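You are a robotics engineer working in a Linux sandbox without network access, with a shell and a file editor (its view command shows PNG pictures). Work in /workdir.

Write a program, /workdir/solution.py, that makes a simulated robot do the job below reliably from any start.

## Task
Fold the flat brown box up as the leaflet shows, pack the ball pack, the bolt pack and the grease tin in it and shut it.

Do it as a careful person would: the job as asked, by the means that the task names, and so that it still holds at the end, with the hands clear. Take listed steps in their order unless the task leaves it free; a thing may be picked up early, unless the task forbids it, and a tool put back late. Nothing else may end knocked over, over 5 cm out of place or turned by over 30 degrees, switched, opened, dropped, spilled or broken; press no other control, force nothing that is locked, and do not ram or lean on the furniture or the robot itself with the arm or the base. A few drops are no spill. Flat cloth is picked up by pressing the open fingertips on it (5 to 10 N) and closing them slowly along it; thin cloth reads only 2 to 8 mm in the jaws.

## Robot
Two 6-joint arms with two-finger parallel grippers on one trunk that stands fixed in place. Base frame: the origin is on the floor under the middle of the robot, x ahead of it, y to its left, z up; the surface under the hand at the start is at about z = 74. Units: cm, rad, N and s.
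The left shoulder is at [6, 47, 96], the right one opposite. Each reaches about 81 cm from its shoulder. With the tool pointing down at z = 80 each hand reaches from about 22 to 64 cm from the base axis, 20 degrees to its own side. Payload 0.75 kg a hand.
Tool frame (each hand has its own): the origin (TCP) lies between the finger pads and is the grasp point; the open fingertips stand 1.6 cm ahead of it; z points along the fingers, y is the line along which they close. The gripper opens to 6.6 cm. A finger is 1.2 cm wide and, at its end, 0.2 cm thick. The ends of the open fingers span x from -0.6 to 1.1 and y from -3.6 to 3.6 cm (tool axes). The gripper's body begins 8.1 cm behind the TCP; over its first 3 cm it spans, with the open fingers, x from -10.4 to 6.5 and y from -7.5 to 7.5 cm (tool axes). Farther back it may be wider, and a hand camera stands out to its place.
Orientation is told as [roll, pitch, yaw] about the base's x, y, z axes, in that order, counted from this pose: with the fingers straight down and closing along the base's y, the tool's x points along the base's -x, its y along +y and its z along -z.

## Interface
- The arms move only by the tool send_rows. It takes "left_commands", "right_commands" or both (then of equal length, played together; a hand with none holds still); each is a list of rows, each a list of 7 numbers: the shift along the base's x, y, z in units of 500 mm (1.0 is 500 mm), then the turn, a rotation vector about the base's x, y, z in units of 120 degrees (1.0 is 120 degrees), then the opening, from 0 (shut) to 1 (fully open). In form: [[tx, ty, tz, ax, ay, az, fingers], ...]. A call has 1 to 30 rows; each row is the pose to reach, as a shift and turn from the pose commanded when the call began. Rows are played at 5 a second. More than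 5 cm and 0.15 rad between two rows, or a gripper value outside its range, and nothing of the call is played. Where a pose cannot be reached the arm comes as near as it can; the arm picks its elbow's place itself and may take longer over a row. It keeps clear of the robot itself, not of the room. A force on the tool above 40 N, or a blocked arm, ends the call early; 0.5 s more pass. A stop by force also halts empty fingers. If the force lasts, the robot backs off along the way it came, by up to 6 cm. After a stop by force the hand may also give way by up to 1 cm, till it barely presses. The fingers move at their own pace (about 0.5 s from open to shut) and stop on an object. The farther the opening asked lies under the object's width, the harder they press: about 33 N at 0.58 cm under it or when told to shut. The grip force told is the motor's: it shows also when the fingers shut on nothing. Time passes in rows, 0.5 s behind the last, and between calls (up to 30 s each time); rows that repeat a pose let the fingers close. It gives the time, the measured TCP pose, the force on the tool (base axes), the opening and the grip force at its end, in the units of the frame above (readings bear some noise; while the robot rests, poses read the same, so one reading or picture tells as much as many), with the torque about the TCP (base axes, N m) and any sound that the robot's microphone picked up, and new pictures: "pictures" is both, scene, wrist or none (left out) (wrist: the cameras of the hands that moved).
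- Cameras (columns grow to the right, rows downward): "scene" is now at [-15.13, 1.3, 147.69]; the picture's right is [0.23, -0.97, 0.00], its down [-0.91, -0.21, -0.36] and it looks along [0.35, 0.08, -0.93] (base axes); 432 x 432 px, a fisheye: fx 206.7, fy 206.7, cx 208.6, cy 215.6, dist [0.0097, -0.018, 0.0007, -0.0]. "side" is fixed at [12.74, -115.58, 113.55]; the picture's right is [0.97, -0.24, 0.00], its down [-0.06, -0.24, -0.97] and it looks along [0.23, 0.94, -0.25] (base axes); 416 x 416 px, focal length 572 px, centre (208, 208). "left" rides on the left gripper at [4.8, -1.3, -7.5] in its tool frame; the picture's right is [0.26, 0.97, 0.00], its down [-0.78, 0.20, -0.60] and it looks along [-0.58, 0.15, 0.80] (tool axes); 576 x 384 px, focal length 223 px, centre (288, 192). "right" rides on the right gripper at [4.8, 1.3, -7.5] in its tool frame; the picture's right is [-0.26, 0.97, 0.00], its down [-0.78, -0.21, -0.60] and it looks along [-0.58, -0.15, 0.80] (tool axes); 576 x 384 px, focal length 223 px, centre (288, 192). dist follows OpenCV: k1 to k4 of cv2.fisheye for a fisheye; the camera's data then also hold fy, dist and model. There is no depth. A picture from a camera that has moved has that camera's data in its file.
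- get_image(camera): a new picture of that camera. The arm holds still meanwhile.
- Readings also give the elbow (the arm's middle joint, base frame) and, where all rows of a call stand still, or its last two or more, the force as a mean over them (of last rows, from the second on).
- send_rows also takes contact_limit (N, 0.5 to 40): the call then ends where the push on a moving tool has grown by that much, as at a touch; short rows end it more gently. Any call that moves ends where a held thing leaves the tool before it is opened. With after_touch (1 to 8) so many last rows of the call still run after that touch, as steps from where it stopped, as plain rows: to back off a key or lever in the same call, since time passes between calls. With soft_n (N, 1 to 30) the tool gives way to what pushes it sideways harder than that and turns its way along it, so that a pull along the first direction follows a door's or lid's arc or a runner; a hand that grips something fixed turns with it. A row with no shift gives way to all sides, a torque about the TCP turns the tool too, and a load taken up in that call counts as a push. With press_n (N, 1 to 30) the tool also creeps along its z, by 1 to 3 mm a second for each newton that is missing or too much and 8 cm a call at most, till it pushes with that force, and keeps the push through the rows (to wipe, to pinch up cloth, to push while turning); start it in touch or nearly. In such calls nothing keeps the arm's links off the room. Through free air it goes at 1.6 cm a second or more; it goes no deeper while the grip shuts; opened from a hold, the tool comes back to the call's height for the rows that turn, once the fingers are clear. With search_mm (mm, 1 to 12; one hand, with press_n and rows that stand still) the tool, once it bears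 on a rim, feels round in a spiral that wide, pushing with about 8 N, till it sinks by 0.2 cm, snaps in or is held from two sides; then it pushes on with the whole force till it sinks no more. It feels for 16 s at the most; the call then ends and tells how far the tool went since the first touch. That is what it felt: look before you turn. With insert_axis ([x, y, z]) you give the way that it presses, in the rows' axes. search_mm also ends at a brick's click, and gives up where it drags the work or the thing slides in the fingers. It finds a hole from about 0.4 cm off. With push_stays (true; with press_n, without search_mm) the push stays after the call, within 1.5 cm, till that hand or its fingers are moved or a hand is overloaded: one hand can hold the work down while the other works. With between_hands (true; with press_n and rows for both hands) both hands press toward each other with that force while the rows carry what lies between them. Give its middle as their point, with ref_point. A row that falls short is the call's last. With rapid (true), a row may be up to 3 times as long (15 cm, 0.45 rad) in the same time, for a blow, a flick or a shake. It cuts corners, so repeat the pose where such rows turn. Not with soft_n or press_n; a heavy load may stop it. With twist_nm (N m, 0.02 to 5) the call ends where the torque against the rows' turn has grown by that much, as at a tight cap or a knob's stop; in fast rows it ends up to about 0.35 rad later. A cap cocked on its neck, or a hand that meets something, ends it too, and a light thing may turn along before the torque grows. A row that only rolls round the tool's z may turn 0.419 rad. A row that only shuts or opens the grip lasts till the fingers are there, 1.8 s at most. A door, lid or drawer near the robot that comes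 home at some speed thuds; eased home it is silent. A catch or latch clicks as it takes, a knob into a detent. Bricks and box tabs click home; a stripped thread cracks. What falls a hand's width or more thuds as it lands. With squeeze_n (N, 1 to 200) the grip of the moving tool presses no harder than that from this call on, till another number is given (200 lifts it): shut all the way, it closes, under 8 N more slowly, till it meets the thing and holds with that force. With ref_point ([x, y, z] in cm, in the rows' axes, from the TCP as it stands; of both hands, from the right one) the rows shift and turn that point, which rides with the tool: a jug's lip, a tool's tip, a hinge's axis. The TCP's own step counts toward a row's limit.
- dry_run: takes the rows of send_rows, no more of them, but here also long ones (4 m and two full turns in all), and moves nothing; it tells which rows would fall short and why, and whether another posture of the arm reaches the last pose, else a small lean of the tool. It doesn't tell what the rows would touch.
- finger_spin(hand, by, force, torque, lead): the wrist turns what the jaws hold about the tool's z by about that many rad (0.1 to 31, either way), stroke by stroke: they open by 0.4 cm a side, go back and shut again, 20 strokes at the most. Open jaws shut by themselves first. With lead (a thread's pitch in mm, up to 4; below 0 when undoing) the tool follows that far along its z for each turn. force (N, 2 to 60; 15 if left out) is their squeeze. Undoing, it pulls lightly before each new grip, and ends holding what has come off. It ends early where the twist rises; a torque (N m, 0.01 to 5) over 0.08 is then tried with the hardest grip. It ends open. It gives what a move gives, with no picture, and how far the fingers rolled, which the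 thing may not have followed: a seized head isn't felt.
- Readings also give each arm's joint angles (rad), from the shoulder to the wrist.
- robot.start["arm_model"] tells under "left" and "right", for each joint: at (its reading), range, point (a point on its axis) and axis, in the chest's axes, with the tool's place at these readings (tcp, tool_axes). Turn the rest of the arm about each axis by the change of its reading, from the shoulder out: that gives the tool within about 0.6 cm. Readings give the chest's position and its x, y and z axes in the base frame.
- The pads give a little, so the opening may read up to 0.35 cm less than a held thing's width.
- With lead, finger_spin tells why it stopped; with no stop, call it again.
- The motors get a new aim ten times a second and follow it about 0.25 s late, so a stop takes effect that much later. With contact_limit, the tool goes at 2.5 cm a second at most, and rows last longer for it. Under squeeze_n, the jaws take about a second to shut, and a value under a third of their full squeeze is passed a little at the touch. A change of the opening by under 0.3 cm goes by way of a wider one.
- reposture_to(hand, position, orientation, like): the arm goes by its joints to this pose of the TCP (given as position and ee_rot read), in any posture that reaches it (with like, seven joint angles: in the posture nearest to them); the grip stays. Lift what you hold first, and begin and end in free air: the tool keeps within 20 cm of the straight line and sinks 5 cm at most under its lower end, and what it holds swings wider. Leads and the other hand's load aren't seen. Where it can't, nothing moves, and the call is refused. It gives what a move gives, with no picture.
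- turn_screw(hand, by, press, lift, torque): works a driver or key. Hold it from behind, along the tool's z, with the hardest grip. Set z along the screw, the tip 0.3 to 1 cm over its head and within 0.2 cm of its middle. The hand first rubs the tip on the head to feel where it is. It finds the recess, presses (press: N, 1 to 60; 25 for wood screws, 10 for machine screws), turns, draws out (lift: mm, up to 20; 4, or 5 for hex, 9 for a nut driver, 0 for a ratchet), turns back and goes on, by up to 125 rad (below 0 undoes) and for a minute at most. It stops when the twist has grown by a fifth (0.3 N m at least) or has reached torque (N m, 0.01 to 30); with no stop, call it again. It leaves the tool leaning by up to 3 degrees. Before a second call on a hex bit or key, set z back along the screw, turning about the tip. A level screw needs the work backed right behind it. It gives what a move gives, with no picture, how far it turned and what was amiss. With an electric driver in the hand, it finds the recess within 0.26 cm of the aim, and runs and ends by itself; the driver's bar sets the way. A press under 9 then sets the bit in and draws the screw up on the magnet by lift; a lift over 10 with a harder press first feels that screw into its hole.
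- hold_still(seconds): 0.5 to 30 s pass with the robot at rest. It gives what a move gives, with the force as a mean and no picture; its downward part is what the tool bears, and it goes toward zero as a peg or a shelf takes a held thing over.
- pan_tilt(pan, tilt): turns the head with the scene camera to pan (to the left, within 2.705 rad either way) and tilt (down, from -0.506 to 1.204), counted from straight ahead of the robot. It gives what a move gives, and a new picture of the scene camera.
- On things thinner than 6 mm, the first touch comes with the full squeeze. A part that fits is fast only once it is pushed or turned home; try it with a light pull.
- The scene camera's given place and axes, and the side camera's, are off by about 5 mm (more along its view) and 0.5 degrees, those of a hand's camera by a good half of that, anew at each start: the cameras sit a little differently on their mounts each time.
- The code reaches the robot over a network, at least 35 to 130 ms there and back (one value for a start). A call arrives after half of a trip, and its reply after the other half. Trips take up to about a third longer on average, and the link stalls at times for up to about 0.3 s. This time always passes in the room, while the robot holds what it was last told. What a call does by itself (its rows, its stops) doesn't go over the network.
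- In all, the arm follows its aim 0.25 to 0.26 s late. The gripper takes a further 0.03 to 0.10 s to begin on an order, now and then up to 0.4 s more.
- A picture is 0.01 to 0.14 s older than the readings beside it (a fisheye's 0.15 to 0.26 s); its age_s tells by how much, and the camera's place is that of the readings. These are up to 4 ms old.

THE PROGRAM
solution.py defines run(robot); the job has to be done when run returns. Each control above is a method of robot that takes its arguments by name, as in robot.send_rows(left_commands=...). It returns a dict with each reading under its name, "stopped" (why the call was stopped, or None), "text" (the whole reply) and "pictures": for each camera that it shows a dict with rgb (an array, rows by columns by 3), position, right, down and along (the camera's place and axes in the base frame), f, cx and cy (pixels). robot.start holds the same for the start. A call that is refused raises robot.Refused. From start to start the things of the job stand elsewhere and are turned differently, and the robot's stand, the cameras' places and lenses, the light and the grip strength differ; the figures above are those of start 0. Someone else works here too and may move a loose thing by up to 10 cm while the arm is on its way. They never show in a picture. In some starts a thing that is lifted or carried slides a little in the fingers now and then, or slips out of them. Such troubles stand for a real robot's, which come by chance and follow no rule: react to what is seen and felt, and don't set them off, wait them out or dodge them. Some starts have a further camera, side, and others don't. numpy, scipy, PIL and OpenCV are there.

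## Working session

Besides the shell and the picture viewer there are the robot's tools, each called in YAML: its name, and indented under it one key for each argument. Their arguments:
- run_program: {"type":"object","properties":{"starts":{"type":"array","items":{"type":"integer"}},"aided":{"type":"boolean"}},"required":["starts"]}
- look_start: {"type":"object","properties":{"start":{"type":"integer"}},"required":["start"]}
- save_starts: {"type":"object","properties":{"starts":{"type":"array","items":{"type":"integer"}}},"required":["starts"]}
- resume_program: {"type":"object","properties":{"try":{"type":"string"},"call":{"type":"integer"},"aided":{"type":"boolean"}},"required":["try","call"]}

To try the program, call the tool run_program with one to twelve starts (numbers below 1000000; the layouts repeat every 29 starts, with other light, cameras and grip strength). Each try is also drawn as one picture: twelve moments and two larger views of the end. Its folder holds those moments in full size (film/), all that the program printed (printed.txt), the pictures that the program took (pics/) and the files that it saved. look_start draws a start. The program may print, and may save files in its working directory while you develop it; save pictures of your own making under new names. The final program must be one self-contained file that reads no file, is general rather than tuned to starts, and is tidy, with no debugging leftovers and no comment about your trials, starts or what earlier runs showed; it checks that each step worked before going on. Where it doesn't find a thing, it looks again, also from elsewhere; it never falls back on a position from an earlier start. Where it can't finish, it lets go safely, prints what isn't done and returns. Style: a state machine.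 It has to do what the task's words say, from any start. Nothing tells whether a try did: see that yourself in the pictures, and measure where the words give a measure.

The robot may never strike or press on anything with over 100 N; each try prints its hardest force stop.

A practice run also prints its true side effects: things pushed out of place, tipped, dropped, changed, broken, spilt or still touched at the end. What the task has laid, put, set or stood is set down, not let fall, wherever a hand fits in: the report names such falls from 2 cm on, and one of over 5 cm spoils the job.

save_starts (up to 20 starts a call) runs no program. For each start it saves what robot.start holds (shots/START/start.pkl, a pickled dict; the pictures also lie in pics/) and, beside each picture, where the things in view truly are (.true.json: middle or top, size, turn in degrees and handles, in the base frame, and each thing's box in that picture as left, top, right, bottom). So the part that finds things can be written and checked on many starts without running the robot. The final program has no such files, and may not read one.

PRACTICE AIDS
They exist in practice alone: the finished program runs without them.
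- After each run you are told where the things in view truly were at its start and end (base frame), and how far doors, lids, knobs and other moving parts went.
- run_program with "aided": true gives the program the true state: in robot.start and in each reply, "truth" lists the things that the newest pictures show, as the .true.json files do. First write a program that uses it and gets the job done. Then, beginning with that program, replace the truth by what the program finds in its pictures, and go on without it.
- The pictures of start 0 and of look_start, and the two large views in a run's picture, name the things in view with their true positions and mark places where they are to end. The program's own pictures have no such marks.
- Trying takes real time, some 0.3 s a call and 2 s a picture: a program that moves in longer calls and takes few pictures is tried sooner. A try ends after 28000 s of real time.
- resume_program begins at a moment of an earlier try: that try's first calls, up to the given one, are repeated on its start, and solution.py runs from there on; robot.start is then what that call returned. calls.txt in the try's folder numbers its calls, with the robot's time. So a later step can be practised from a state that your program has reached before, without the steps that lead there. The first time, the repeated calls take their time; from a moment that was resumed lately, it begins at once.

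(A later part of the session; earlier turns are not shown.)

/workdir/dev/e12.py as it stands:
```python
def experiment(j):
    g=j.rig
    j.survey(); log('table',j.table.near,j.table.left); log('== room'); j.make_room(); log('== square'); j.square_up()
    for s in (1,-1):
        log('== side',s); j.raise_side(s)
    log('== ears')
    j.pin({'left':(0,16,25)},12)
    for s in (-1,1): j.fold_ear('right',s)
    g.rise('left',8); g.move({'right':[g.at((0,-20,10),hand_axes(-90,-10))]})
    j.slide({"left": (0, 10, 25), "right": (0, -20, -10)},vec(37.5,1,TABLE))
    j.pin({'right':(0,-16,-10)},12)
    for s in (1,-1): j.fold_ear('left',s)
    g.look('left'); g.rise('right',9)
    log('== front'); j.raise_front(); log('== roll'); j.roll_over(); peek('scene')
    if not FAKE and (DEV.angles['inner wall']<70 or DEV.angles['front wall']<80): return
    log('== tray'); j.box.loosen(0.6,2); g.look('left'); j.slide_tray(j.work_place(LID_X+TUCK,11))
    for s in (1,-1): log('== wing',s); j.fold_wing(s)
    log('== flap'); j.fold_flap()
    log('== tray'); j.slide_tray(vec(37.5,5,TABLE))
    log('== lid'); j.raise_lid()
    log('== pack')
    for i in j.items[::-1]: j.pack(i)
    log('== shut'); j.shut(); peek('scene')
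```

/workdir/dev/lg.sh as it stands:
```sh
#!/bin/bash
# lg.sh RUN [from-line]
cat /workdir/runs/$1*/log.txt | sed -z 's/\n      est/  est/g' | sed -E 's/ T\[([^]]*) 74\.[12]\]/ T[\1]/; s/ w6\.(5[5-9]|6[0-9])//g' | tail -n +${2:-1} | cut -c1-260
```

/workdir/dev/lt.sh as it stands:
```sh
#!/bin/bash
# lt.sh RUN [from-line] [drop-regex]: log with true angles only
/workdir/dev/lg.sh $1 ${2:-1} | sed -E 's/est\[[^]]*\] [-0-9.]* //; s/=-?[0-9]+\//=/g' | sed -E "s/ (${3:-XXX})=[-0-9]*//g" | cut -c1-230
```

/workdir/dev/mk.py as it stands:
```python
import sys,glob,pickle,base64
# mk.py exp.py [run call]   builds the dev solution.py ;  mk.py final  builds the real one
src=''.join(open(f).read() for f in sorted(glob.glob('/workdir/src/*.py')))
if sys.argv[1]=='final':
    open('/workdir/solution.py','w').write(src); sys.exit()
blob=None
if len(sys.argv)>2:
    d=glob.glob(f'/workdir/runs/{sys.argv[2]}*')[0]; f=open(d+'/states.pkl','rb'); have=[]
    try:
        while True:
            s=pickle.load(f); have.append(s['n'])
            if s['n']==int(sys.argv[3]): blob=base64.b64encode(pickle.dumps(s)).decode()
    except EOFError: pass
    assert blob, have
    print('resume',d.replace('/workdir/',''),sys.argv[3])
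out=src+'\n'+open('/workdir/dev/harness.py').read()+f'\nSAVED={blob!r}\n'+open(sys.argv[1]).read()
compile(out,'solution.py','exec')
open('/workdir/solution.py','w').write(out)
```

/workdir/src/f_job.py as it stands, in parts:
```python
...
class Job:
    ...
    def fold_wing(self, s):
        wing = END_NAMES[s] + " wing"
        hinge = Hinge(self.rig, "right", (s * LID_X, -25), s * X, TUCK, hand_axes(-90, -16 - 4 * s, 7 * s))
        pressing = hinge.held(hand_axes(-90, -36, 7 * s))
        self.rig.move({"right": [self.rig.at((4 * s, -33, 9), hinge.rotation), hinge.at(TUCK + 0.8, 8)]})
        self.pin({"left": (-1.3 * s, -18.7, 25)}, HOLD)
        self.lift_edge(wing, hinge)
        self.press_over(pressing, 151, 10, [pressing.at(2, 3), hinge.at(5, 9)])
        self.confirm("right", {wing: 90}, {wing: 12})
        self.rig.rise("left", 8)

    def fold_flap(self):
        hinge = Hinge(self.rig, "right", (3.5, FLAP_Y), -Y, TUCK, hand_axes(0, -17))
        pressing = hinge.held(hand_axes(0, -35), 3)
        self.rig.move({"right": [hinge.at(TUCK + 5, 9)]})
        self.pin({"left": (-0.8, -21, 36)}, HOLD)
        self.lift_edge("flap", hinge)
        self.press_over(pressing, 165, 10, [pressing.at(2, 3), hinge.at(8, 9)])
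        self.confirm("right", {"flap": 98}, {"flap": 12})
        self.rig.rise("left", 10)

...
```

```bash
cd /workdir; python3 dev/fake.py 2 v | sed -n '/== wing 1/,$p' | cut -c1-170 | head -150
```

```text
== wing 1
190 t=382 |r [9.97 -25.00 8.58] d[-0.00 -0.00 -0.00] e0.0 F[0 -0 -0] w6.60
191 t=385 |l [-1.30 -18.70 2.00] d[-0.00 0.00 0.00] e0.0 F[-0 -0 0] w6.60
193 t=387 |l [-1.30 -18.70 0.50] d[-0.00 0.00 0.00] e0.0 F[-0 -0 0] w6.60
194 t=389 |r [9.77 -25.00 1.78] d[-0.00 -0.00 0.00] e0.0 F[0 -0 -0] w6.60
196 t=392 |r [9.17 -25.00 0.58] d[-0.00 -0.00 0.00] e0.0 F[0 -0 -0] w6.60 |l [-1.30 -18.70 0.50] d[-0.00 0.00 0.00] e0.0 F[-0 -0 0] w6.60
197 t=396 |r [8.44 -25.00 2.97] d[-0.00 -0.00 -0.00] e0.0 F[0 -0 -0] w6.60
held 1 est[39.4 11.0] 0.0 FS=90 NS=90 FFE=90 NFE=90 FBE=84 NBE=84 FW=90 WT=90 IW=90
199 t=398 |r [9.97 -25.00 4.08] d[-0.00 -0.00 -0.00] e0.0 F[0 -0 -0] w6.60 |l [-1.30 -18.70 0.50] d[-0.00 0.00 0.00] e0.0 F[-0 -0 0] w6.60
200 t=399 |r [9.77 -25.00 1.78] d[-0.00 -0.00 0.00] e0.0 F[0 -0 -0] w6.60
202 t=402 |r [9.17 -25.00 0.58] d[-0.00 -0.00 0.00] e0.0 F[0 -0 -0] w6.60 |l [-1.30 -18.70 0.50] d[-0.00 0.00 0.00] e0.0 F[-0 -0 0] w6.60
203 t=406 |r [8.44 -25.00 2.37] d[-0.00 -0.00 -0.00] e0.0 F[0 -0 -0] w6.60
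held 1 est[39.4 11.0] 0.0 FS=90 NS=90 FFE=90 NFE=90 FBE=84 NBE=84 FW=90 WT=90 IW=90 FW=9
WARN 205 gap=2.3
205 t=408 |r [7.16 -25.00 3.51] d[-0.00 -0.00 -0.00] e0.0 F[0 -0 -0] w6.60 |l [-1.30 -18.70 0.50] d[-0.00 0.00 0.00] e0.0 F[-0 -0 0] w6.60
WARN 206 gap=2.0
206 t=411 |r [2.20 -25.00 2.48] d[0.00 0.00 0.00] e0.0 F[0 -0 -0] w6.60 |l [-1.30 -18.70 0.50] d[-0.00 0.00 0.00] e0.0 F[-0 -0 0] w6.60
      est[39.4 11.0] 0.0 FS=90 NS=90 FFE=90 NFE=90 FBE=84 NBE=84 FW=90 WT=90 IW=90 FW=9
angle 180
WARN 208 gap=2.0
208 t=424 |r [9.89 -25.00 9.58] d[-0.00 -0.00 0.00] e0.0 F[0 -0 -0] w6.60
favours 1
210 t=427 |l [-1.30 -18.70 8.50] d[-0.00 0.00 -0.00] e0.0 F[-0 -0 0] w6.60
== wing -1
211 t=429 |r [-9.97 -25.00 8.51] d[-0.00 -0.00 -0.00] e0.0 F[0 -0 -0] w6.60
212 t=431 |l [1.30 -18.70 2.00] d[-0.00 0.00 0.00] e0.0 F[-0 -0 0] w6.60
214 t=433 |l [1.30 -18.70 0.50] d[-0.00 0.00 0.00] e0.0 F[-0 -0 0] w6.60
WARN 215 right q5=22
215 t=435 |r [-9.77 -25.00 1.71] d[-0.00 -0.00 0.00] e0.0 F[0 -0 -0] w6.60
WARN 217 right q5=20
217 t=438 |r [-9.17 -25.00 0.51] d[-0.00 -0.00 0.00] e0.0 F[0 -0 -0] w6.60 |l [1.30 -18.70 0.50] d[-0.00 0.00 0.00] e0.0 F[-0 -0 0] w6.60
WARN 218 right q5=20 gap=1.7
218 t=442 |r [-8.44 -25.00 2.90] d[-0.00 -0.00 0.00] e0.0 F[0 -0 -0] w6.60
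held 1 est[39.4 11.0] 0.0 FS=90 NS=90 FFE=90 NFE=90 FBE=84 NBE=84 FW=90 WT=90 IW=90 FW=90
WARN 220 gap=1.7
220 t=444 |r [-9.97 -25.00 4.01] d[0.00 -0.00 -0.00] e0.0 F[0 -0 -0] w6.60 |l [1.30 -18.70 0.50] d[-0.00 0.00 0.00] e0.0 F[-0 -0 0] w6.60
WARN 221 right q5=22
221 t=445 |r [-9.77 -25.00 1.71] d[-0.00 -0.00 0.00] e0.0 F[0 -0 -0] w6.60
WARN 223 right q5=20
223 t=448 |r [-9.17 -25.00 0.51] d[-0.00 -0.00 0.00] e0.0 F[0 -0 -0] w6.60 |l [1.30 -18.70 0.50] d[-0.00 0.00 0.00] e0.0 F[-0 -0 0] w6.60
WARN 224 right q5=20 gap=2.0
224 t=452 |r [-8.44 -25.00 2.30] d[-0.00 -0.00 0.00] e0.0 F[0 -0 -0] w6.60
held 1 est[39.4 11.0] 0.0 FS=90 NS=90 FFE=90 NFE=90 FBE=84 NBE=84 FW=90 WT=90 IW=90 FW=90 NW=9
WARN 226 gap=0.7
226 t=454 |r [-7.16 -25.00 3.44] d[-0.00 -0.00 0.00] e0.0 F[0 -0 -0] w6.60 |l [1.30 -18.70 0.50] d[-0.00 0.00 0.00] e0.0 F[-0 -0 0] w6.60
WARN 227 right q5=18 gap=1.9
227 t=457 |r [-2.20 -25.00 2.48] d[-0.00 -0.00 -0.00] e0.0 F[0 -0 -0] w6.60 |l [1.30 -18.70 0.50] d[-0.00 0.00 0.00] e0.0 F[-0 -0 0] w6.60
      est[39.4 11.0] 0.0 FS=90 NS=90 FFE=90 NFE=90 FBE=84 NBE=84 FW=90 WT=90 IW=90 FW=90 NW=9
angle 180
WARN 229 gap=2.0 right q5=19
229 t=471 |r [-9.89 -25.00 9.51] d[-0.00 -0.00 -0.00] e0.0 F[0 -0 -0] w6.60
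favours 1
WARN 231 gap=2.5
231 t=473 |l [1.30 -18.70 8.50] d[-0.00 0.00 -0.00] e0.0 F[-0 -0 0] w6.60
== flap
WARN 232 gap=2.0
232 t=476 |r [3.50 -34.87 9.96] d[-0.00 -0.00 -0.00] e0.0 F[0 -0 -0] w6.60
233 t=478 |l [-0.80 -21.00 2.09] d[-0.00 0.00 0.00] e0.0 F[-0 -0 0] w6.60
235 t=480 |l [-0.80 -21.00 0.59] d[-0.00 0.00 0.00] e0.0 F[-0 -0 0] w6.60
236 t=483 |r [3.50 -30.47 2.16] d[-0.00 -0.00 0.00] e0.0 F[0 -0 -0] w6.60
238 t=485 |r [3.50 -29.87 0.96] d[-0.00 -0.00 -0.00] e0.0 F[0 -0 -0] w6.60 |l [-0.80 -21.00 0.59] d[-0.00 0.00 0.00] e0.0 F[-0 -0 0] w6.60
WARN 239 gap=1.4
239 t=490 |r [3.50 -29.14 3.36] d[-0.00 -0.00 0.00] e0.0 F[0 -0 -0] w6.60
held 1 est[39.4 11.0] 0.0 FS=90 NS=90 FFE=90 NFE=90 FBE=84 NBE=84 FW=90 WT=90 IW=90 FW=90 NW=90
WARN 241 gap=1.5
241 t=492 |r [3.50 -30.67 4.46] d[-0.00 -0.00 -0.00] e0.0 F[0 -0 -0] w6.60 |l [-0.80 -21.00 0.59] d[-0.00 0.00 0.00] e0.0 F[-0 -0 0] w6.60
242 t=493 |r [3.50 -30.47 2.16] d[-0.00 -0.00 0.00] e0.0 F[0 -0 -0] w6.60
244 t=496 |r [3.50 -29.87 0.96] d[-0.00 -0.00 -0.00] e0.0 F[0 -0 -0] w6.60 |l [-0.80 -21.00 0.59] d[-0.00 0.00 0.00] e0.0 F[-0 -0 0] w6.60
WARN 245 gap=1.8
245 t=500 |r [3.50 -29.14 2.76] d[-0.00 -0.00 0.00] e0.0 F[0 -0 -0] w6.60
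held 1 est[39.4 11.0] 0.0 FS=90 NS=90 FFE=90 NFE=90 FBE=84 NBE=84 FW=90 WT=90 IW=90 FW=90 NW=90 flap=9
WARN 247 gap=0.1
247 t=502 |r [3.50 -27.86 3.89] d[-0.00 -0.00 -0.00] e0.0 F[0 -0 -0] w6.60 |l [-0.80 -21.00 0.59] d[-0.00 0.00 0.00] e0.0 F[-0 -0 0] w6.60
WARN 248 gap=1.3
248 t=504 |r [3.50 -24.55 1.94] d[-0.00 -0.00 0.00] e0.0 F[0 -0 -0] w3.00 |l [-0.80 -21.00 0.59] d[-0.00 0.00 0.00] e0.0 F[-0 -0 0] w6.60
      est[39.4 11.0] 0.0 FS=90 NS=90 FFE=90 NFE=90 FBE=84 NBE=84 FW=90 WT=90 IW=90 FW=90 NW=90 flap=9
angle 180
WARN 250 gap=1.4
250 t=518 |r [3.50 -33.59 9.97] d[-0.00 0.00 0.00] e0.0 F[0 -0 -0] w6.60
favours 1
252 t=521 |l [-0.80 -21.00 10.59] d[-0.00 0.00 -0.00] e0.0 F[-0 -0 0] w6.60
== tray
253 t=525 |l [-0.00 2.00 1.91] d[-0.00 0.00 0.00] e0.0 F[-0 -0 0] w6.60 |r [-0.00 -20.00 1.87] d[-0.00 -0.00 -0.00] e0.0 F[0 -0 -0] w6.60
256 t=527 |l [-0.00 2.00 0.41] d[-0.00 0.00 0.00] e0.0 F[-0 -0 0] w6.60 |r [-0.00 -20.00 0.37] d[-0.00 -0.00 0.00] e0.0 F[0 -0 -0] w6.60
257 t=530 |l [-1.85 -4.00 0.41] d[-0.00 0.00 -0.00] e0.0 F[-0 -0 0] w6.60 |r [-1.85 -26.00 0.37] d[-0.00 0.00 0.00] e0.0 F[0 -0 -0] w6.60
258 t=532 |l [-0.00 2.00 8.41] d[-0.00 0.00 -0.00] e0.0 F[-0 -0 0] w6.60 |r [-0.00 -20.00 8.37] d[-0.00 -0.00 -0.00] e0.0 F[0 -0 -0] w6.60
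== lid
262 t=538 |l [-0.00 2.00 1.78] d[-0.00 0.00 -0.00] e0.0 F[-0 -0 0] w5.40 |r [0.00 -26.59 2.33] d[0.00 0.00 0.00] e0.0 F[0 -0 -0] w6.60
264 t=540 |l [-0.00 2.00 0.28] d[-0.00 0.00 0.00] e0.0 F[-0 -0 0] w5.40 |r [0.00 -26.39 1.23] d[0.00 0.00 0.00] e0.0 F[0 -0 -0] w6.60
265 t=544 |r [-0.00 -22.24 12.73] d[-0.00 -0.00 -0.00] e0.0 F[0 -0 -0] w6.60
      est[37.5 5.0] 0.0 FS=90 NS=90 FFE=90 NFE=90 FBE=84 NBE=84 FW=90 WT=90 IW=90 FW=90 NW=90 flap=98
266 t=546 |r [-0.00 -14.75 18.00] d[-0.00 -0.00 -0.00] e0.0 F[0 -0 -0] w6.60
      est[37.5 5.0] 0.0 FS=90 NS=90 FFE=90 NFE=90 FBE=84 NBE=84 FW=90 WT=90 IW=90 FW=90 NW=90 flap=98
267 t=549 |r [-0.00 -2.86 20.31] d[-0.00 -0.00 -0.00] e0.0 F[0 -0 -0] w6.60
      est[37.5 5.0] 0.0 FS=90 NS=90 FFE=90 NFE=90 FBE=84 NBE=84 FW=90 WT=90 IW=90 FW=90 NW=90 flap=98
269 t=560 |r [-0.00 -27.45 19.89] d[-0.00 -0.00 -0.00] e0.0 F[0 -0 -0] w6.60
      est[37.5 5.0] 0.0 FS=90 NS=90 FFE=90 NFE=90 FBE=84 NBE=84 FW=90 WT=90 IW=90 FW=90 NW=90 flap=98
270 t=562 |l [-0.00 2.00 10.28] d[-0.00 0.00 -0.00] e0.0 F[-0 -0 0] w5.40
== pack
271 t=566 |l [-5.90 22.20 4.50] d[-0.00 0.00 -0.00] e0.0 F[-0 -0 0] w6.60
273 t=569 |l [-5.90 22.20 0.60] d[-0.00 0.00 0.00] e0.0 F[-0 -0 0] w6.60
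274 t=570 |l [-5.90 22.20 0.60] d[-0.00 0.00 0.00] e0.0 F[-0 -0 0] w5.40
WARN 275 left box flap=0.5
275 t=575 |l [-0.00 -3.50 7.40] d[-0.00 0.00 -0.00] e0.0 F[-0 -0 0] w5.40
WARN 276 left box flap=0.8 left box lid=1.1
276 t=577 |l [-0.00 -3.50 0.88] d[-0.00 0.00 -0.00] e0.0 F[-0 -0 0] w5.40
WARN 277 left box lid=1.1
277 t=578 |l [-0.00 -3.50 0.88] d[-0.00 0.00 -0.00] e0.0 F[-0 -0 0] w6.60
WARN 278 left box lid=1.1 left box flap=0.5
278 t=580 |l [-0.00 -3.50 9.68] d[-0.00 0.00 -0.00] e0.0 F[-0 -0 0] w6.60
279 t=584 |l [16.50 33.80 4.50] d[-0.00 0.00 -0.00] e0.0 F[-0 -0 0] w6.60
281 t=586 |l [16.50 33.80 0.60] d[-0.00 0.00 0.00] e0.0 F[-0 -0 0] w6.60
282 t=587 |l [16.50 33.80 0.60] d[-0.00 0.00 0.00] e0.0 F[-0 -0 0] w3.40
283 t=593 |l [3.10 2.70 7.40] d[-0.00 0.00 -0.00] e0.0 F[-0 -0 0] w3.40
284 t=595 |l [3.10 2.70 0.88] d[-0.00 0.00 -0.00] e0.0 F[-0 -0 0] w3.40
285 t=596 |l [3.10 2.70 0.88] d[-0.00 0.00 -0.00] e0.0 F[-0 -0 0] w4.80
286 t=598 |l [3.10 2.70 9.68] d[-0.00 0.00 -0.00] e0.0 F[-0 -0 0] w4.80
287 t=601 |l [12.90 25.80 4.50] d[-0.00 0.00 -0.00] e0.0 F[-0 -0 0] w6.60
289 t=604 |l [12.90 25.80 0.60] d[-0.00 0.00 0.00] e0.0 F[-0 -0 0] w6.60
290 t=605 |l [12.90 25.80 0.60] d[-0.00 0.00 0.00] e0.0 F[-0 -0 0] w3.80
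291 t=610 |l [-3.00 2.70 7.40] d[-0.00 0.00 -0.00] e0.0 F[-0 -0 0] w3.80
292 t=612 |l [-3.00 2.70 0.88] d[-0.00 0.00 -0.00] e0.0 F[-0 -0 0] w3.80
293 t=613 |l [-3.00 2.70 0.88] d[-0.00 0.00 -0.00] e0.0 F[-0 -0 0] w5.20
294 t=615 |l [-3.00 2.70 9.68] d[-0.00 0.00 -0.00] e0.0 F[-0 -0 0] w5.20
== shut
295 t=620 |l [-0.00 8.55 2.00] d[-0.00 0.00 -0.00] e0.0 F[-0 -0 0] w3.80 |r [-0.00 -22.08 10.26] d[-0.00 -0.00 0.00] e0.0 F[0 -0 -0] w3.80
      est[37.5 5.0] 0.0 FS=90 NS=90 FFE=90 NFE=90 FBE=84 NBE=84 FW=90 WT=90 IW=90 BW=52 lid=5 FW=90 NW=90 flap=98
WARN 296 right box lid=0.7 right box flap=0.2
296 t=624 |r [-0.00 -5.44 16.10] d[-0.00 -0.00 -0.00] e0.0 F[0 -0 -0] w3.80
      est[37.5 5.0] 0.0 FS=90 NS=90 FFE=90 NFE=90 FBE=84 NBE=84 FW=90 WT=90 IW=90 BW=52 lid=5 FW=90 NW=90 flap=98
WARN 297 right box flap=1.1
297 t=626 |r [-0.00 -2.53 13.71] d[-0.00 -0.00 -0.00] e0.0 F[0 -0 -0] w3.80
      est[37.5 5.0] 0.0 FS=90 NS=90 FFE=90 NFE=90 FBE=84 NBE=84 FW=90 WT=90 IW=90 BW=52 lid=5 FW=90 NW=90 flap=98
298 t=627 |r [-0.00 -1.18 12.61] d[-0.00 -0.00 0.00] e0.0 F[0 -0 -0] w3.80
      est[37.5 5.0] 0.0 FS=90 NS=90 FFE=90 NFE=90 FBE=84 NBE=84 FW=90 WT=90 IW=90 BW=52 lid=5 FW=90 NW=90 flap=98
300 t=629 |r [-0.00 -0.04 11.29] d[-0.00 -0.00 0.00] e0.0 F[0 -0 -0] w3.80
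      est[37.5 5.0] 0.0 FS=90 NS=90 FFE=90 NFE=90 FBE=84 NBE=84 FW=90 WT=90 IW=90 BW=52 lid=5 FW=90 NW=90 flap=98
302 t=630 |r [-0.00 1.13 9.92] d[-0.00 -0.00 0.00] e0.0 F[0 -0 -0] w3.80
      est[37.5 5.0] 0.0 FS=90 NS=90 FFE=90 NFE=90 FBE=84 NBE=84 FW=90 WT=90 IW=90 BW=52 lid=5 FW=90 NW=90 flap=98
304 t=632 |r [-0.00 1.95 8.67] d[-0.00 -0.00 -0.00] e0.0 F[0 -0 -0] w3.80
      est[37.5 5.0] 0.0 FS=90 NS=90 FFE=90 NFE=90 FBE=84 NBE=84 FW=90 WT=90 IW=90 BW=52 lid=5 FW=90 NW=90 flap=98
306 t=634 |r [-0.00 2.66 7.49] d[-0.00 -0.00 -0.00] e0.0 F[0 -0 -0] w3.80
      est[37.5 5.0] 0.0 FS=90 NS=90 FFE=90 NFE=90 FBE=84 NBE=84 FW=90 WT=90 IW=90 BW=52 lid=5 FW=90 NW=90 flap=98
WARN 308 gap=2.5
308 t=636 |r [-0.00 3.35 5.58] d[-0.00 -0.00 -0.00] e0.0 F[0 -0 -0] w3.80
      est[37.5 5.0] 0.0 FS=90 NS=90 FFE=90 NFE=90 FBE=84 NBE=84 FW=90 WT=90 IW=90 BW=52 lid=5 FW=90 NW=90 flap=98
WARN 310 gap=2.5
310 t=638 |r [-0.00 3.35 5.58] d[-0.00 -0.00 -0.00] e0.0 F[0 -0 -0] w3.80
      est[37.5 5.0] 0.0 FS=90 NS=90 FFE=90 NFE=90 FBE=84 NBE=84 FW=90 WT=90 IW=90 BW=52 lid=5 FW=90 NW=90 flap=98
WARN 312 gap=2.5
```

```bash
cd /workdir; sed -i 's/self.pin({"left": (-1.3 \* s, -18.7, 25)}, HOLD)/self.pin({"left": (-1.3 * s, -18.2, 28)}, HOLD)/; s/self.pin({"left": (-0.8, -21, 36)}, HOLD)/self.pin({"left": (-0.8, -19.7, 36)}, HOLD)/' src/f_job.py; python3 dev/mk.py dev/e12.py && python3 dev/fake.py 2 | sed -n '/== wing 1/,/== lid/p' | cut -c1-200
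```

```text
== wing 1
WARN 193 left box near back ear=0.9
WARN 194 left box near back ear=0.9
WARN 196 left box near back ear=0.9
WARN 197 left box near back ear=0.9
WARN 199 left box near back ear=0.9
WARN 200 left box near back ear=0.9
WARN 202 left box near back ear=0.9
WARN 203 left box near back ear=0.9
WARN 205 left box near back ear=0.9
WARN 206 left box near back ear=0.9
WARN 208 left box near back ear=0.9
WARN 210 left box near back ear=0.9
== wing -1
WARN 214 left box far back ear=0.9
WARN 215 left box far back ear=0.9 right q5=22
WARN 217 right q5=20 left box far back ear=0.9
WARN 218 right q5=20 left box far back ear=0.9
WARN 220 left box far back ear=0.9
WARN 221 left box far back ear=0.9 right q5=22
WARN 223 right q5=20 left box far back ear=0.9
WARN 224 right q5=20 left box far back ear=0.9
WARN 226 left box far back ear=0.9 gap=2.0
WARN 227 right q5=18 left box far back ear=0.9
WARN 229 left box far back ear=0.9 right q5=19
WARN 231 left box far back ear=0.9
== flap
WARN 235 left box near back ear=1.0
WARN 236 left box near back ear=1.0
WARN 238 left box near back ear=1.0
WARN 239 left box near back ear=1.0
WARN 241 left box near back ear=1.0
WARN 242 left box near back ear=1.0
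WARN 244 left box near back ear=1.0
WARN 245 left box near back ear=1.0
WARN 247 gap=1.3 left box near back ear=1.0
WARN 248 gap=2.4 left box near back ear=1.0
WARN 250 gap=2.4 left box near back ear=1.0
WARN 252 left box near back ear=1.0
== tray
== lid
```

```bash
cd /workdir; sed -i 's/(-1.3 \* s, -18.2, 28)/(-1.3 * s, -18.6, 28)/; s/(-0.8, -19.7, 36)/(-0.8, -20, 36)/' src/f_job.py; python3 dev/mk.py dev/e12.py && echo ok
```

```text
ok
```

run_program:
  starts: [2,10,5,13]
  aided: true

```text
start 2: the program ran to its end; ended at 388 s after 195 calls; force stops 0; side effects: none; picture: runs/028_start2/film.png
truly, at the start (base frame, cm): flat brown box middle [40.1, -5.7, 74.1], turned -174.0 degrees; ball pack middle [46.1, 25.2, 75.0], turned -84.0 degrees; flat brown box inside top [40.1, -5.9, 74.3], turned -174.0 degrees; bolt pack middle [58.5, 23.0, 75.0], turned -61.0 degrees; grease tin middle [33.4, 19.5, 75.0], turned -3.0 degrees; flat brown box right side middle [28.9, -6.8, 74.1], turned to -0.0 degrees (shut 90.0, open 0.0); flat brown box right front ear middle [27.8, 3.9, 74.1], turned to -0.0 degrees (shut 90.0, open 0.0); flat brown box right back ear middle [29.9, -17.5, 74.1], turned to 0.0 degrees (shut 90.0, open 0.0); flat brown box front wall middle [39.1, 5.1, 74.1], turned to -0.0 degrees (shut 90.0, open 0.0); flat brown box back wall middle [41.2, -16.5, 74.1], turned to -0.0 degrees (shut 90.0, open 0.0); flat brown box wall top middle [38.8, 8.1, 74.1], turned to -0.0 degrees (shut 90.0, open 0.0); flat brown box inner wall middle [38.5, 11.0, 74.1], turned to -0.0 degrees (shut 90.0, open 0.0); flat brown box right lid wing middle [32.1, -28.1, 74.1], turned to 0.0 degrees (shut 90.0, open 0.0); flat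 brown box left side middle [51.4, -4.6, 74.1], turned to -0.0 degrees (shut 90.0, open 0.0); flat brown box lid middle [42.2, -26.7, 74.1], turned to 0.0 degrees (shut 90.0, open 0.0); flat brown box left front ear middle [50.3, 6.1, 74.1], turned to -0.0 degrees (shut 90.0, open 0.0)
truly, at the end (base frame, cm): flat brown box middle [39.8, 8.0, 74.2], turned 167.0 degrees; ball pack middle [39.0, 27.0, 75.0], turned -88.0 degrees; flat brown box inside top [39.8, 7.8, 74.3], turned 167.0 degrees; bolt pack middle [53.4, 28.8, 75.0], turned -89.0 degrees; grease tin middle [30.2, 27.0, 75.0], turned -4.0 degrees; flat brown box inner wall middle [42.4, 19.2, 80.2], turned to 75.6 degrees (shut 90.0, open 0.0); flat brown box front wall middle [42.1, 18.0, 75.8], turned to 38.7 degrees (shut 90.0, open 0.0); flat brown box wall top middle [42.6, 20.2, 77.7], turned to 5.7 degrees (shut 90.0, open 0.0); flat brown box left front ear middle [47.2, 14.5, 76.8], turned to 86.6 degrees (shut 90.0, open 0.0); flat brown box lid middle [35.0, -12.6, 74.1], turned to 0.7 degrees (shut 90.0, open 0.0); flat brown box right side middle [30.9, 10.1, 76.8], turned to 79.9 degrees (shut 90.0, open 0.0); flat brown box left back ear middle [43.5, -1.2, 76.9], turned to 84.4 degrees (shut 90.0, open 0.0); flat brown box left lid wing middle [45.0, -15.2, 74.2], turned to 0.7 degrees (shut 90.0, open 0.0); flat brown box back wall middle [37.4, -2.6, 74.2], turned to -1.0 degrees (shut 90.0, open 0.0); flat brown box left side middle [48.2, 6.1, 76.9], turned to 90.3 degrees (shut 90.0, open 0.0); flat brown box right front ear middle [32.1, 20.6, 76.5], turned to -23.9 degrees (shut 90.0, open 0.0)
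truly, parts that move: flat brown box right side turns from 90 (shut) to 0 (open) degrees: -0 at the start, -0 to 151.9 on the way, 79.9 at the end; flat brown box right front ear turns from 90 (shut) to 0 (open) degrees: -0 at the start, -49.2 to -0 on the way, -23.9 at the end; flat brown box right back ear turns from 90 (shut) to 0 (open) degrees: 0 at the start, -48.5 to 144.8 on the way, 84.2 at the end; flat brown box front wall turns from 90 (shut) to 0 (open) degrees: -0 at the start, -0.1 to 90.5 on the way, 38.7 at the end; flat brown box back wall turns from 90 (shut) to 0 (open) degrees: -0 at the start, -1.2 to 2.2 on the way, -1 at the end; flat brown box wall top turns from 90 (shut) to 0 (open) degrees: -0 at the start, -0.3 to 17.3 on the way, 5.7 at the end; flat brown box inner wall turns from 90 (shut) to 0 (open) degrees: -0 at the start, -0 to 137.9 on the way, 75.6 at the end; flat brown box right lid wing turns from 90 (shut) to 0 (open) degrees: 0 at the start, 0 to 0.2 on the way, 0.2 at the end

start 10: the program ran to its end; ended at 133 s after 78 calls; force stops 1, the hardest at 40 N; side effects: kit box is still touched; picture: runs/028_start10/film.png
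truly, at the start (base frame, cm): flat brown box middle [37.2, -9.1, 74.1], turned -178.0 degrees; ball pack middle [41.8, 13.8, 75.0], turned -167.0 degrees; flat brown box inside top [37.2, -9.2, 74.3], turned -178.0 degrees; bolt pack middle [51.6, 19.8, 75.0], turned 133.0 degrees; grease tin middle [34.9, 24.9, 75.0], turned 126.0 degrees; flat brown box right side middle [25.9, -9.4, 74.1], turned to -0.0 degrees (shut 90.0, open 0.0); flat brown box right front ear middle [25.7, 1.4, 74.1], turned to -0.0 degrees (shut 90.0, open 0.0); flat brown box front wall middle [36.9, 1.7, 74.1], turned to -0.0 degrees (shut 90.0, open 0.0); flat brown box wall top middle [36.9, 4.7, 74.1], turned to -0.0 degrees (shut 90.0, open 0.0); flat brown box inner wall middle [36.8, 7.7, 74.1], turned to -0.0 degrees (shut 90.0, open 0.0); flat brown box right back ear middle [26.2, -20.1, 74.1], turned to 0.0 degrees (shut 90.0, open 0.0); flat brown box back wall middle [37.5, -19.9, 74.1], turned to -0.0 degrees (shut 90.0, open 0.0); flat brown box left side middle [48.6, -8.8, 74.1], turned to -0.0 degrees (shut 90.0, open 0.0); flat brown box left front ear middle [48.2, 2.0, 74.1], turned to -0.0 degrees (shut 90.0, open 0.0); masking tape middle [72.0, 24.0, 75.2], turned -90.0 degrees; flat brown box left back ear middle [48.8, -19.5, 74.1], turned to 0.0 degrees (shut 90.0, open 0.0)
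truly, at the end (base frame, cm): flat brown box middle [41.5, -6.4, 74.1], turned -180.0 degrees; ball pack middle [48.1, 29.3, 75.0], turned 89.0 degrees; flat brown box inside top [41.5, -6.6, 74.3], turned -180.0 degrees; bolt pack middle [53.4, 27.1, 75.0], turned 90.0 degrees; grease tin middle [41.9, 27.3, 75.0], turned 128.0 degrees; flat brown box right back ear middle [30.2, -17.2, 74.2], turned to 0.1 degrees (shut 90.0, open 0.0); flat brown box right side middle [30.2, -6.4, 74.1], turned to 0.0 degrees (shut 90.0, open 0.0); flat brown box left side middle [50.1, -6.4, 76.8], turned to 92.4 degrees (shut 90.0, open 0.0); flat brown box front wall middle [41.5, 4.4, 74.1], turned to 0.0 degrees (shut 90.0, open 0.0); flat brown box back wall middle [41.5, -17.2, 74.1], turned to -0.0 degrees (shut 90.0, open 0.0); flat brown box left front ear middle [52.0, 3.6, 76.9], turned to -40.8 degrees (shut 90.0, open 0.0); flat brown box wall top middle [41.5, 7.4, 74.1], turned to 0.1 degrees (shut 90.0, open 0.0); flat brown box left back ear middle [51.9, -16.5, 76.9], turned to -38.4 degrees (shut 90.0, open 0.0); flat brown box right lid wing middle [31.3, -27.9, 74.2], turned to 0.1 degrees (shut 90.0, open 0.0); flat brown box inner wall middle [41.5, 10.4, 74.2], turned to 0.0 degrees (shut 90.0, open 0.0); flat brown box right front ear middle [30.2, 4.3, 74.2], turned to 0.1 degrees (shut 90.0, open 0.0)
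truly, parts that move: flat brown box right side turns from 90 (shut) to 0 (open) degrees: -0 at the start, -0 to 0.1 on the way, 0 at the end; flat brown box right front ear turns from 90 (shut) to 0 (open) degrees: -0 at the start, -0 to 0.1 on the way, 0.1 at the end; flat brown box front wall turns from 90 (shut) to 0 (open) degrees: -0 at the start, -0 to -0 on the way, 0 at the end; flat brown box wall top turns from 90 (shut) to 0 (open) degrees: -0 at the start, -0 to 0.1 on the way, 0.1 at the end; flat brown box inner wall turns from 90 (shut) to 0 (open) degrees: -0 at the start, -0 to -0 on the way, 0 at the end; flat brown box right back ear turns from 90 (shut) to 0 (open) degrees: 0 at the start, 0 to 0.1 on the way, 0.1 at the end; flat brown box back wall turns from 90 (shut) to 0 (open) degrees: -0 at the start, -0 to 0.1 on the way, -0 at the end; flat brown box left side turns from 90 (shut) to 0 (open) degrees: -0 at the start, -0 to 159.1 on the way, 92.4 at the end

start 5: the program ran to its end; ended at 386 s after 198 calls; force stops 0; side effects: none; picture: runs/028_start5/film.png
truly, at the start (base frame, cm): flat brown box middle [37.2, -16.6, 74.1], turned -174.0 degrees; ball pack middle [29.7, 25.6, 75.0], turned 98.0 degrees; flat brown box inside top [37.2, -16.8, 74.3], turned -174.0 degrees; bolt pack middle [53.2, 10.7, 75.0], turned -98.0 degrees; grease tin middle [42.9, 12.5, 75.0], turned 4.0 degrees; flat brown box back wall middle [38.3, -27.4, 74.1], turned to -0.0 degrees (shut 90.0, open 0.0); flat brown box right side middle [26.0, -17.7, 74.1], turned to -0.0 degrees (shut 90.0, open 0.0); flat brown box left side middle [48.5, -15.5, 74.1], turned to -0.0 degrees (shut 90.0, open 0.0); flat brown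 box front wall middle [36.2, -5.8, 74.1], turned to -0.0 degrees (shut 90.0, open 0.0); flat brown box right back ear middle [27.0, -28.4, 74.1], turned to 0.0 degrees (shut 90.0, open 0.0); flat brown box left back ear middle [49.5, -26.2, 74.1], turned to 0.0 degrees (shut 90.0, open 0.0); flat brown box wall top middle [35.9, -2.9, 74.1], turned to -0.0 degrees (shut 90.0, open 0.0); flat brown box right front ear middle [24.9, -7.0, 74.1], turned to -0.0 degrees (shut 90.0, open 0.0); flat brown box left front ear middle [47.4, -4.8, 74.1], turned to -0.0 degrees (shut 90.0, open 0.0); flat brown box inner wall middle [35.6, 0.1, 74.1], turned to -0.0 degrees (shut 90.0, open 0.0); flat brown box lid middle [39.3, -37.6, 74.1], turned to 0.0 degrees (shut 90.0, open 0.0)
truly, at the end (base frame, cm): flat brown box middle [37.0, 9.2, 74.2], turned 163.0 degrees; ball pack middle [29.7, 25.6, 75.0], turned 98.0 degrees; flat brown box inside top [36.9, 9.1, 74.3], turned 163.0 degrees; bolt pack middle [53.4, 26.1, 75.0], turned -90.0 degrees; grease tin middle [42.9, 26.5, 75.0], turned 4.0 degrees; flat brown box inner wall middle [40.2, 19.7, 80.0], turned to 71.7 degrees (shut 90.0, open 0.0); flat brown box left front ear middle [44.7, 15.2, 76.7], turned to 88.2 degrees (shut 90.0, open 0.0); flat brown box right front ear middle [33.9, 18.6, 76.8], turned to 85.7 degrees (shut 90.0, open 0.0); flat brown box front wall middle [40.0, 19.0, 75.8], turned to 38.7 degrees (shut 90.0, open 0.0); flat brown box wall top middle [40.7, 21.2, 77.8], turned to 20.2 degrees (shut 90.0, open 0.0); flat brown box left lid wing middle [40.5, -14.3, 74.2], turned to -0.0 degrees (shut 90.0, open 0.0); flat brown box left side middle [45.2, 6.7, 76.8], turned to 91.7 degrees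 (shut 90.0, open 0.0); flat brown box right side middle [28.7, 11.8, 76.8], turned to 89.6 degrees (shut 90.0, open 0.0); flat brown box left back ear middle [40.0, -0.2, 76.8], turned to 84.4 degrees (shut 90.0, open 0.0); flat brown box lid middle [30.8, -11.0, 74.2], turned to 0.4 degrees (shut 90.0, open 0.0); flat brown box back wall middle [33.8, -1.1, 74.2], turned to -0.6 degrees (shut 90.0, open 0.0)
truly, parts that move: flat brown box back wall turns from 90 (shut) to 0 (open) degrees: -0 at the start, -1.6 to 1.3 on the way, -0.6 at the end; flat brown box right side turns from 90 (shut) to 0 (open) degrees: -0 at the start, -0 to 152.1 on the way, 89.6 at the end; flat brown box left side turns from 90 (shut) to 0 (open) degrees: -0 at the start, -0 to 159 on the way, 91.7 at the end; flat brown box front wall turns from 90 (shut) to 0 (open) degrees: -0 at the start, -1.3 to 90.7 on the way, 38.7 at the end; flat brown box right back ear turns from 90 (shut) to 0 (open) degrees: 0 at the start, -49.3 to 144.3 on the way, 84.3 at the end; flat brown box left back ear turns from 90 (shut) to 0 (open) degrees: 0 at the start, -68.2 to 144.7 on the way, 84.4 at the end; flat brown box wall top turns from 90 (shut) to 0 (open) degrees: -0 at the start, -0.3 to 39.5 on the way, 20.2 at the end; flat brown box right front ear turns from 90 (shut) to 0 (open) degrees: -0 at the start, -49.4 to 144.5 on the way, 85.7 at the end

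start 13: the program ran to its end; ended at 361 s after 184 calls; force stops 0; side effects: kit box front is still touched; kit box inner is still touched; picture: runs/028_start13/film.png
truly, at the start (base frame, cm): flat brown box middle [44.3, -8.2, 74.1], turned -166.0 degrees; ball pack middle [34.7, 23.8, 75.0], turned -27.0 degrees; flat brown box inside top [44.3, -8.3, 74.3], turned -166.0 degrees; bolt pack middle [55.9, 14.5, 75.0], turned 144.0 degrees; grease tin middle [59.9, 22.9, 75.0], turned 67.0 degrees; flat brown box inner wall middle [40.1, 8.1, 74.1], turned to -0.0 degrees (shut 90.0, open 0.0); flat brown box wall top middle [40.9, 5.2, 74.1], turned to -0.0 degrees (shut 90.0, open 0.0); flat brown box right side middle [33.3, -11.0, 74.1], turned to 0.0 degrees (shut 90.0, open 0.0); flat brown box right front ear middle [30.7, -0.5, 74.1], turned to -0.0 degrees (shut 90.0, open 0.0); flat brown box front wall middle [41.6, 2.3, 74.1], turned to -0.0 degrees (shut 90.0, open 0.0); flat brown box right back ear middle [36.0, -21.4, 74.1], turned to 0.0 degrees (shut 90.0, open 0.0); flat brown box left front ear middle [52.6, 5.0, 74.1], turned to -0.0 degrees (shut 90.0, open 0.0); flat brown box back wall middle [46.9, -18.7, 74.1], turned to -0.0 degrees (shut 90.0, open 0.0); flat brown box right lid wing middle [39.6, -31.5, 74.1], turned to 0.0 degrees (shut 90.0, open 0.0); flat brown box left side middle [55.2, -5.4, 74.1], turned to -0.0 degrees (shut 90.0, open 0.0); flat brown box lid middle [49.5, -28.6, 74.1], turned to 0.0 degrees (shut 90.0, open 0.0)
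truly, at the end (base frame, cm): flat brown box middle [38.4, -0.2, 74.1], turned -179.0 degrees; ball pack middle [39.1, 27.3, 75.0], turned -91.0 degrees; flat brown box inside top [38.4, -0.4, 74.3], turned -179.0 degrees; bolt pack middle [52.4, 27.3, 75.0], turned 92.0 degrees; grease tin middle [59.9, 22.9, 75.0], turned 67.0 degrees; flat brown box wall top middle [38.3, 7.7, 79.4], turned to 95.3 degrees (shut 90.0, open 0.0); flat brown box front wall middle [38.3, 8.0, 76.8], turned to 88.6 degrees (shut 90.0, open 0.0); flat brown box inner wall middle [38.3, 6.0, 77.2], turned to 55.3 degrees (shut 90.0, open 0.0); flat brown box left front ear middle [44.0, 7.7, 76.8], turned to 89.5 degrees (shut 90.0, open 0.0); flat brown box right front ear middle [32.6, 7.5, 76.8], turned to 89.5 degrees (shut 90.0, open 0.0); flat brown box left side middle [47.1, -0.1, 76.8], turned to 90.0 degrees (shut 90.0, open 0.0); flat brown box back wall middle [38.6, -11.1, 74.1], turned to 0.0 degrees (shut 90.0, open 0.0); flat brown box right side middle [29.8, -0.4, 76.8], turned to 90.0 degrees (shut 90.0, open 0.0); flat brown box left back ear middle [44.3, -8.2, 76.8], turned to 85.2 degrees (shut 90.0, open 0.0); flat brown box right back ear middle [32.8, -8.4, 76.8], turned to 84.7 degrees (shut 90.0, open 0.0); flat brown box lid middle [38.8, -21.4, 74.1], turned to -0.0 degrees (shut 90.0, open 0.0)
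truly, parts that move: flat brown box inner wall turns from 90 (shut) to 0 (open) degrees: -0 at the start, -0 to 55.3 on the way, 55.3 at the end; flat brown box wall top turns from 90 (shut) to 0 (open) degrees: -0 at the start, -0.3 to 95.3 on the way, 95.3 at the end; flat brown box right side turns from 90 (shut) to 0 (open) degrees: 0 at the start, -0.4 to 151.7 on the way, 90 at the end; flat brown box right front ear turns from 90 (shut) to 0 (open) degrees: -0 at the start, -47.8 to 145.1 on the way, 89.5 at the end; flat brown box front wall turns from 90 (shut) to 0 (open) degrees: -0 at the start, -0.1 to 90.5 on the way, 88.6 at the end; flat brown box right back ear turns from 90 (shut) to 0 (open) degrees: 0 at the start, -47.7 to 144.6 on the way, 84.7 at the end; flat brown box left front ear turns from 90 (shut) to 0 (open) degrees: -0 at the start, -72.2 to 145 on the way, 89.5 at the end; flat brown box back wall turns from 90 (shut) to 0 (open) degrees: -0 at the start, -1.2 to 0.2 on the way, 0 at the end
```

```bash
cd /workdir; echo "--10"; dev/lt.sh 028_start10 | sed -n '/== side 1/,$p' | tail -32; echo "--13"; dev/lt.sh 028_start13 1 'FBE|NBE' | sed -n '/== roll/,$p'
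```

```text
--10
74 see left 0.79/106 T[41.4 -6.4] 0 FS=93 FFE=-41 FBE=-38
75 t=128 |l [2.58 0.24 0.51] d[0.08 0.04 -0.05] e1.4 F[-2 1 29]
76 t=130 |r [-11.35 -5.56 1.66] d[-0.07 -0.06 -0.05] e0.3 F[-2 -3 2]
77 see right 0.77/63 T[41.4 -6.4] 0 FS=92 FFE=-41 FBE=-38
78   ! stops so far: 1, the hardest at 40 N
78   ! stopped in row 8 (left hand): the force on the tool passed its limit at 40 N (the readings are from after the stop); the commanded pose is now the measured one
78 STOP stopped in row 8 (left hand): the force on the tool passed its limit at 40 N (the readings are from after the stop); the commanded pose is now the measured one
78 t=132 |r [-10.50 -5.53 0.48] d[0.00 0.00 0.00] e0.0 F[-1 -1 1] |l [2.47 0.51 0.65] d[0.00 0.00 0.00] e0.0 F[3 -2 -0]
Traceback (most recent call last):
  File "solution.py", line 1275, in run
    try: experiment(j)
         ~~~~~~~~~~^^^
  File "solution.py", line 1291, in experiment
    log('== side',s); j.raise_side(s)
                      ~~~~~~~~~~~~^^^
  File "solution.py", line 1031, in raise_side
    self.lift_edge(side, hinge)
    ~~~~~~~~~~~~~~^^^^^^^^^^^^^
  File "solution.py", line 989, in lift_edge
    self.pry(hinge, *((8, 0.6) if ajar else (13, 0)))
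    ~~~~~~~~^^^^^^^^^^^^^^^^^^^^^^^^^^^^^^^^^^^^^^^^^
  File "solution.py", line 981, in pry
    rig.move({hand: path, holder: [plain] * 5 + [braced]}, step=0.6)
    ~~~~~~~~^^^^^^^^^^^^^^^^^^^^^^^^^^^^^^^^^^^^^^^^^^^^^^^^^^^^^^^^
  File "solution.py", line 1236, in move
    try: return _move(self, paths, *a, **k)
                ~~~~~^^^^^^^^^^^^^^^^^^^^^^
  File "solution.py", line 661, in move
    raise Trouble(reply["stopped"])
<run_path>.Trouble: stopped in row 8 (left hand): the force on the tool passed its limit at 40 N (the readings are from after the stop); the commanded pose is now the measured one

END 78 t=132 T[41.5 -6.4] 0 FS=92 FFE=-41 FBE=-38
--13
== roll
178 t=350 |l [0.06 14.84 6.11] d[0.06 0.10 0.09] e0.4 F[-3 2 3] w4.97  T[38.4 -0.1] 1 FS=89 NS=88 FFE=87 NFE=86 FW=51 WT=4 IW=15
179 t=353 |l [0.22 7.75 5.79] d[0.22 0.43 -0.22] e0.6 F[-4 6 5] w4.92  T[38.4 -0.1] 1 FS=89 NS=88 FFE=90 NFE=90 FW=90 WT=15 IW=30
180 t=354 |l [0.27 7.16 4.97] d[0.27 0.27 0.06] e0.5 F[-1 3 2] w4.71  T[38.4 -0.1] 1 FS=89 NS=88 FFE=90 NFE=90 FW=90 WT=44 IW=35
181 t=356 |l [0.29 6.91 4.17] d[0.29 0.06 0.10] e0.3 F[-3 4 6] w4.17  T[38.4 -0.1] 1 FS=89 NS=88 FFE=89 NFE=89 FW=86 WT=72 IW=34
182 t=358 |r [0.30 -14.15 9.90] d[0.30 -0.15 -0.10] e0.4 F[4 3 -2]  T[38.4 -0.1] 1 FS=89 NS=88 FFE=89 NFE=89 FW=86 WT=73 IW=33
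183 t=360 |l [0.27 6.85 3.51] d[0.27 -0.15 0.28] e0.6 F[-3 3 5] w3.30  T[38.4 -0.1] 1 FS=89 NS=89 FFE=90 NFE=90 FW=88 WT=92 IW=33
184   ! stopped in row 3 (left hand): the held thing left the tool; the commanded pose is now the measured one
184 STOP stopped in row 3 (left hand): the held thing left the tool; the commanded pose is now the measured one
184 t=361 |l [0.30 7.11 3.10] d[0.00 0.00 0.00] e0.0 F[1 -1 1] w2.20  T[38.4 -0.2] 1 FS=90 NS=90 FFE=90 NFE=90 FW=89 WT=95 IW=55
Traceback (most recent call last):
  File "solution.py", line 1275, in run
    try: experiment(j)
         ~~~~~~~~~~^^^
  File "solution.py", line 1300, in experiment
    log('== front'); j.raise_front(); log('== roll'); j.roll_over(); peek('scene')
                                                      ~~~~~~~~~~~^^
  File "solution.py", line 1099, in roll_over
    rig.move({"left": [spanning(87, 160, 2.2)]}, step=1, rest=1, pictures=PICS)
    ~~~~~~~~^^^^^^^^^^^^^^^^^^^^^^^^^^^^^^^^^^^^^^^^^^^^^^^^^^^^^^^^^^^^^^^^^^^
  File "solution.py", line 1236, in move
    try: return _move(self, paths, *a, **k)
                ~~~~~^^^^^^^^^^^^^^^^^^^^^^
  File "solution.py", line 661, in move
    raise Trouble(reply["stopped"])
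<run_path>.Trouble: stopped in row 3 (left hand): the held thing left the tool; the commanded pose is now the measured one

END 184 t=361 T[38.4 -0.2] 1 FS=90 NS=90 FFE=90 NFE=90 FW=89 WT=95 IW=55
```

```bash
cd /workdir; echo "--5"; dev/lt.sh 028_start5 1 'FBE|NBE' | sed -n '/== front/,$p' | tail -32
```

```text
--5
186 t=371 |l [0.20 7.18 2.66] d[0.20 -0.62 0.66] e0.9 F[-3 3 0] w2.48
187 t=372 |l [-0.08 7.62 9.81] d[-0.08 -0.18 -0.19] e0.4 F[0 -0 -3] w2.53  T[38.4 0.7 79.7] -1 tilt11 FS=92 NS=92 FFE=90 NFE=90 FW=88 WT=32 IW=116
188 peek scene T[38.4 0.7 79.7] -1 tilt11 FS=92 NS=92 FFE=90 NFE=90 FW=88 WT=32 IW=116
== tray
189 see left 0.04/3 T[38.4 0.7 79.7] -1 tilt11 FS=92 NS=92 FFE=90 NFE=90 FW=88 WT=32 IW=116
190 t=377 |l [0.22 1.98 2.30] d[0.22 -0.02 0.38] e0.5 F[-0 -1 4] |r [-0.08 -20.02 2.00] d[-0.08 -0.02 0.13] e0.3 F[1 1 2]
191 see left 0.20/12 T[35.8 -2.3] -20 FS=92 NS=91 FFE=88 NFE=87 FW=31 WT=23 IW=85
192 see right 0.02/1 T[35.8 -2.3] -20 FS=92 NS=91 FFE=88 NFE=87 FW=31 WT=23 IW=86
193 t=379 |l [-0.08 1.92 0.53] d[-0.08 -0.08 0.12] e0.9 F[-3 2 13] |r [-0.10 -20.09 0.36] d[-0.10 -0.09 -0.01] e0.2 F[1 1 9]
194 t=383 |l [-0.08 12.57 0.47] d[-0.34 -0.35 0.06] e2.2 F[1 -6 9] |r [0.44 -9.27 0.28] d[0.13 -0.20 -0.09] e0.5 F[-3 -7 7]
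195 t=385 |l [-0.11 2.21 8.32] d[-0.11 0.21 -0.10] e0.3 F[-0 0 -4] |r [0.09 -19.66 8.39] d[0.09 0.34 0.02] e0.4 F[-1 -1 -3]
196 see left 0.46/52 T[37.0 9.2] -17 FS=92 NS=90 FFE=88 NFE=86 FW=39 WT=20 IW=72
197 see right 0.09/8 T[37.0 9.2] -17 FS=92 NS=90 FFE=88 NFE=86 FW=39 WT=20 IW=72
198 see scene 0.38/115 T[37.0 9.2] -17 FS=92 NS=90 FFE=88 NFE=86 FW=39 WT=20 IW=72
Traceback (most recent call last):
  File "solution.py", line 1275, in run
    try: experiment(j)
         ~~~~~~~~~~^^^
  File "solution.py", line 1302, in experiment
    log('== tray'); j.box.loosen(0.6,2); g.look('left'); j.slide_tray(j.work_place(LID_X+TUCK,11))
                                                         ~~~~~~~~~~~~^^^^^^^^^^^^^^^^^^^^^^^^^^^^^
  File "solution.py", line 1107, in slide_tray
    self.slide({"left": (0, 2, 15), "right": (0, -20, -10)}, place)
    ~~~~~~~~~~^^^^^^^^^^^^^^^^^^^^^^^^^^^^^^^^^^^^^^^^^^^^^^^^^^^^^
  File "solution.py", line 964, in slide
    require(sum(rig.look(camera) for camera in (*spots, "scene")) > 1, "the box was lost from sight")
    ~~~~~~~^^^^^^^^^^^^^^^^^^^^^^^^^^^^^^^^^^^^^^^^^^^^^^^^^^^^^^^^^^^^^^^^^^^^^^^^^^^^^^^^^^^^^^^^^^
  File "solution.py", line 789, in require
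    raise Trouble(otherwise)
<run_path>.Trouble: the box was lost from sight

END 198 t=385 T[37.0 9.2] -17 FS=92 NS=90 FFE=88 NFE=86 FW=39 WT=20 IW=72
```

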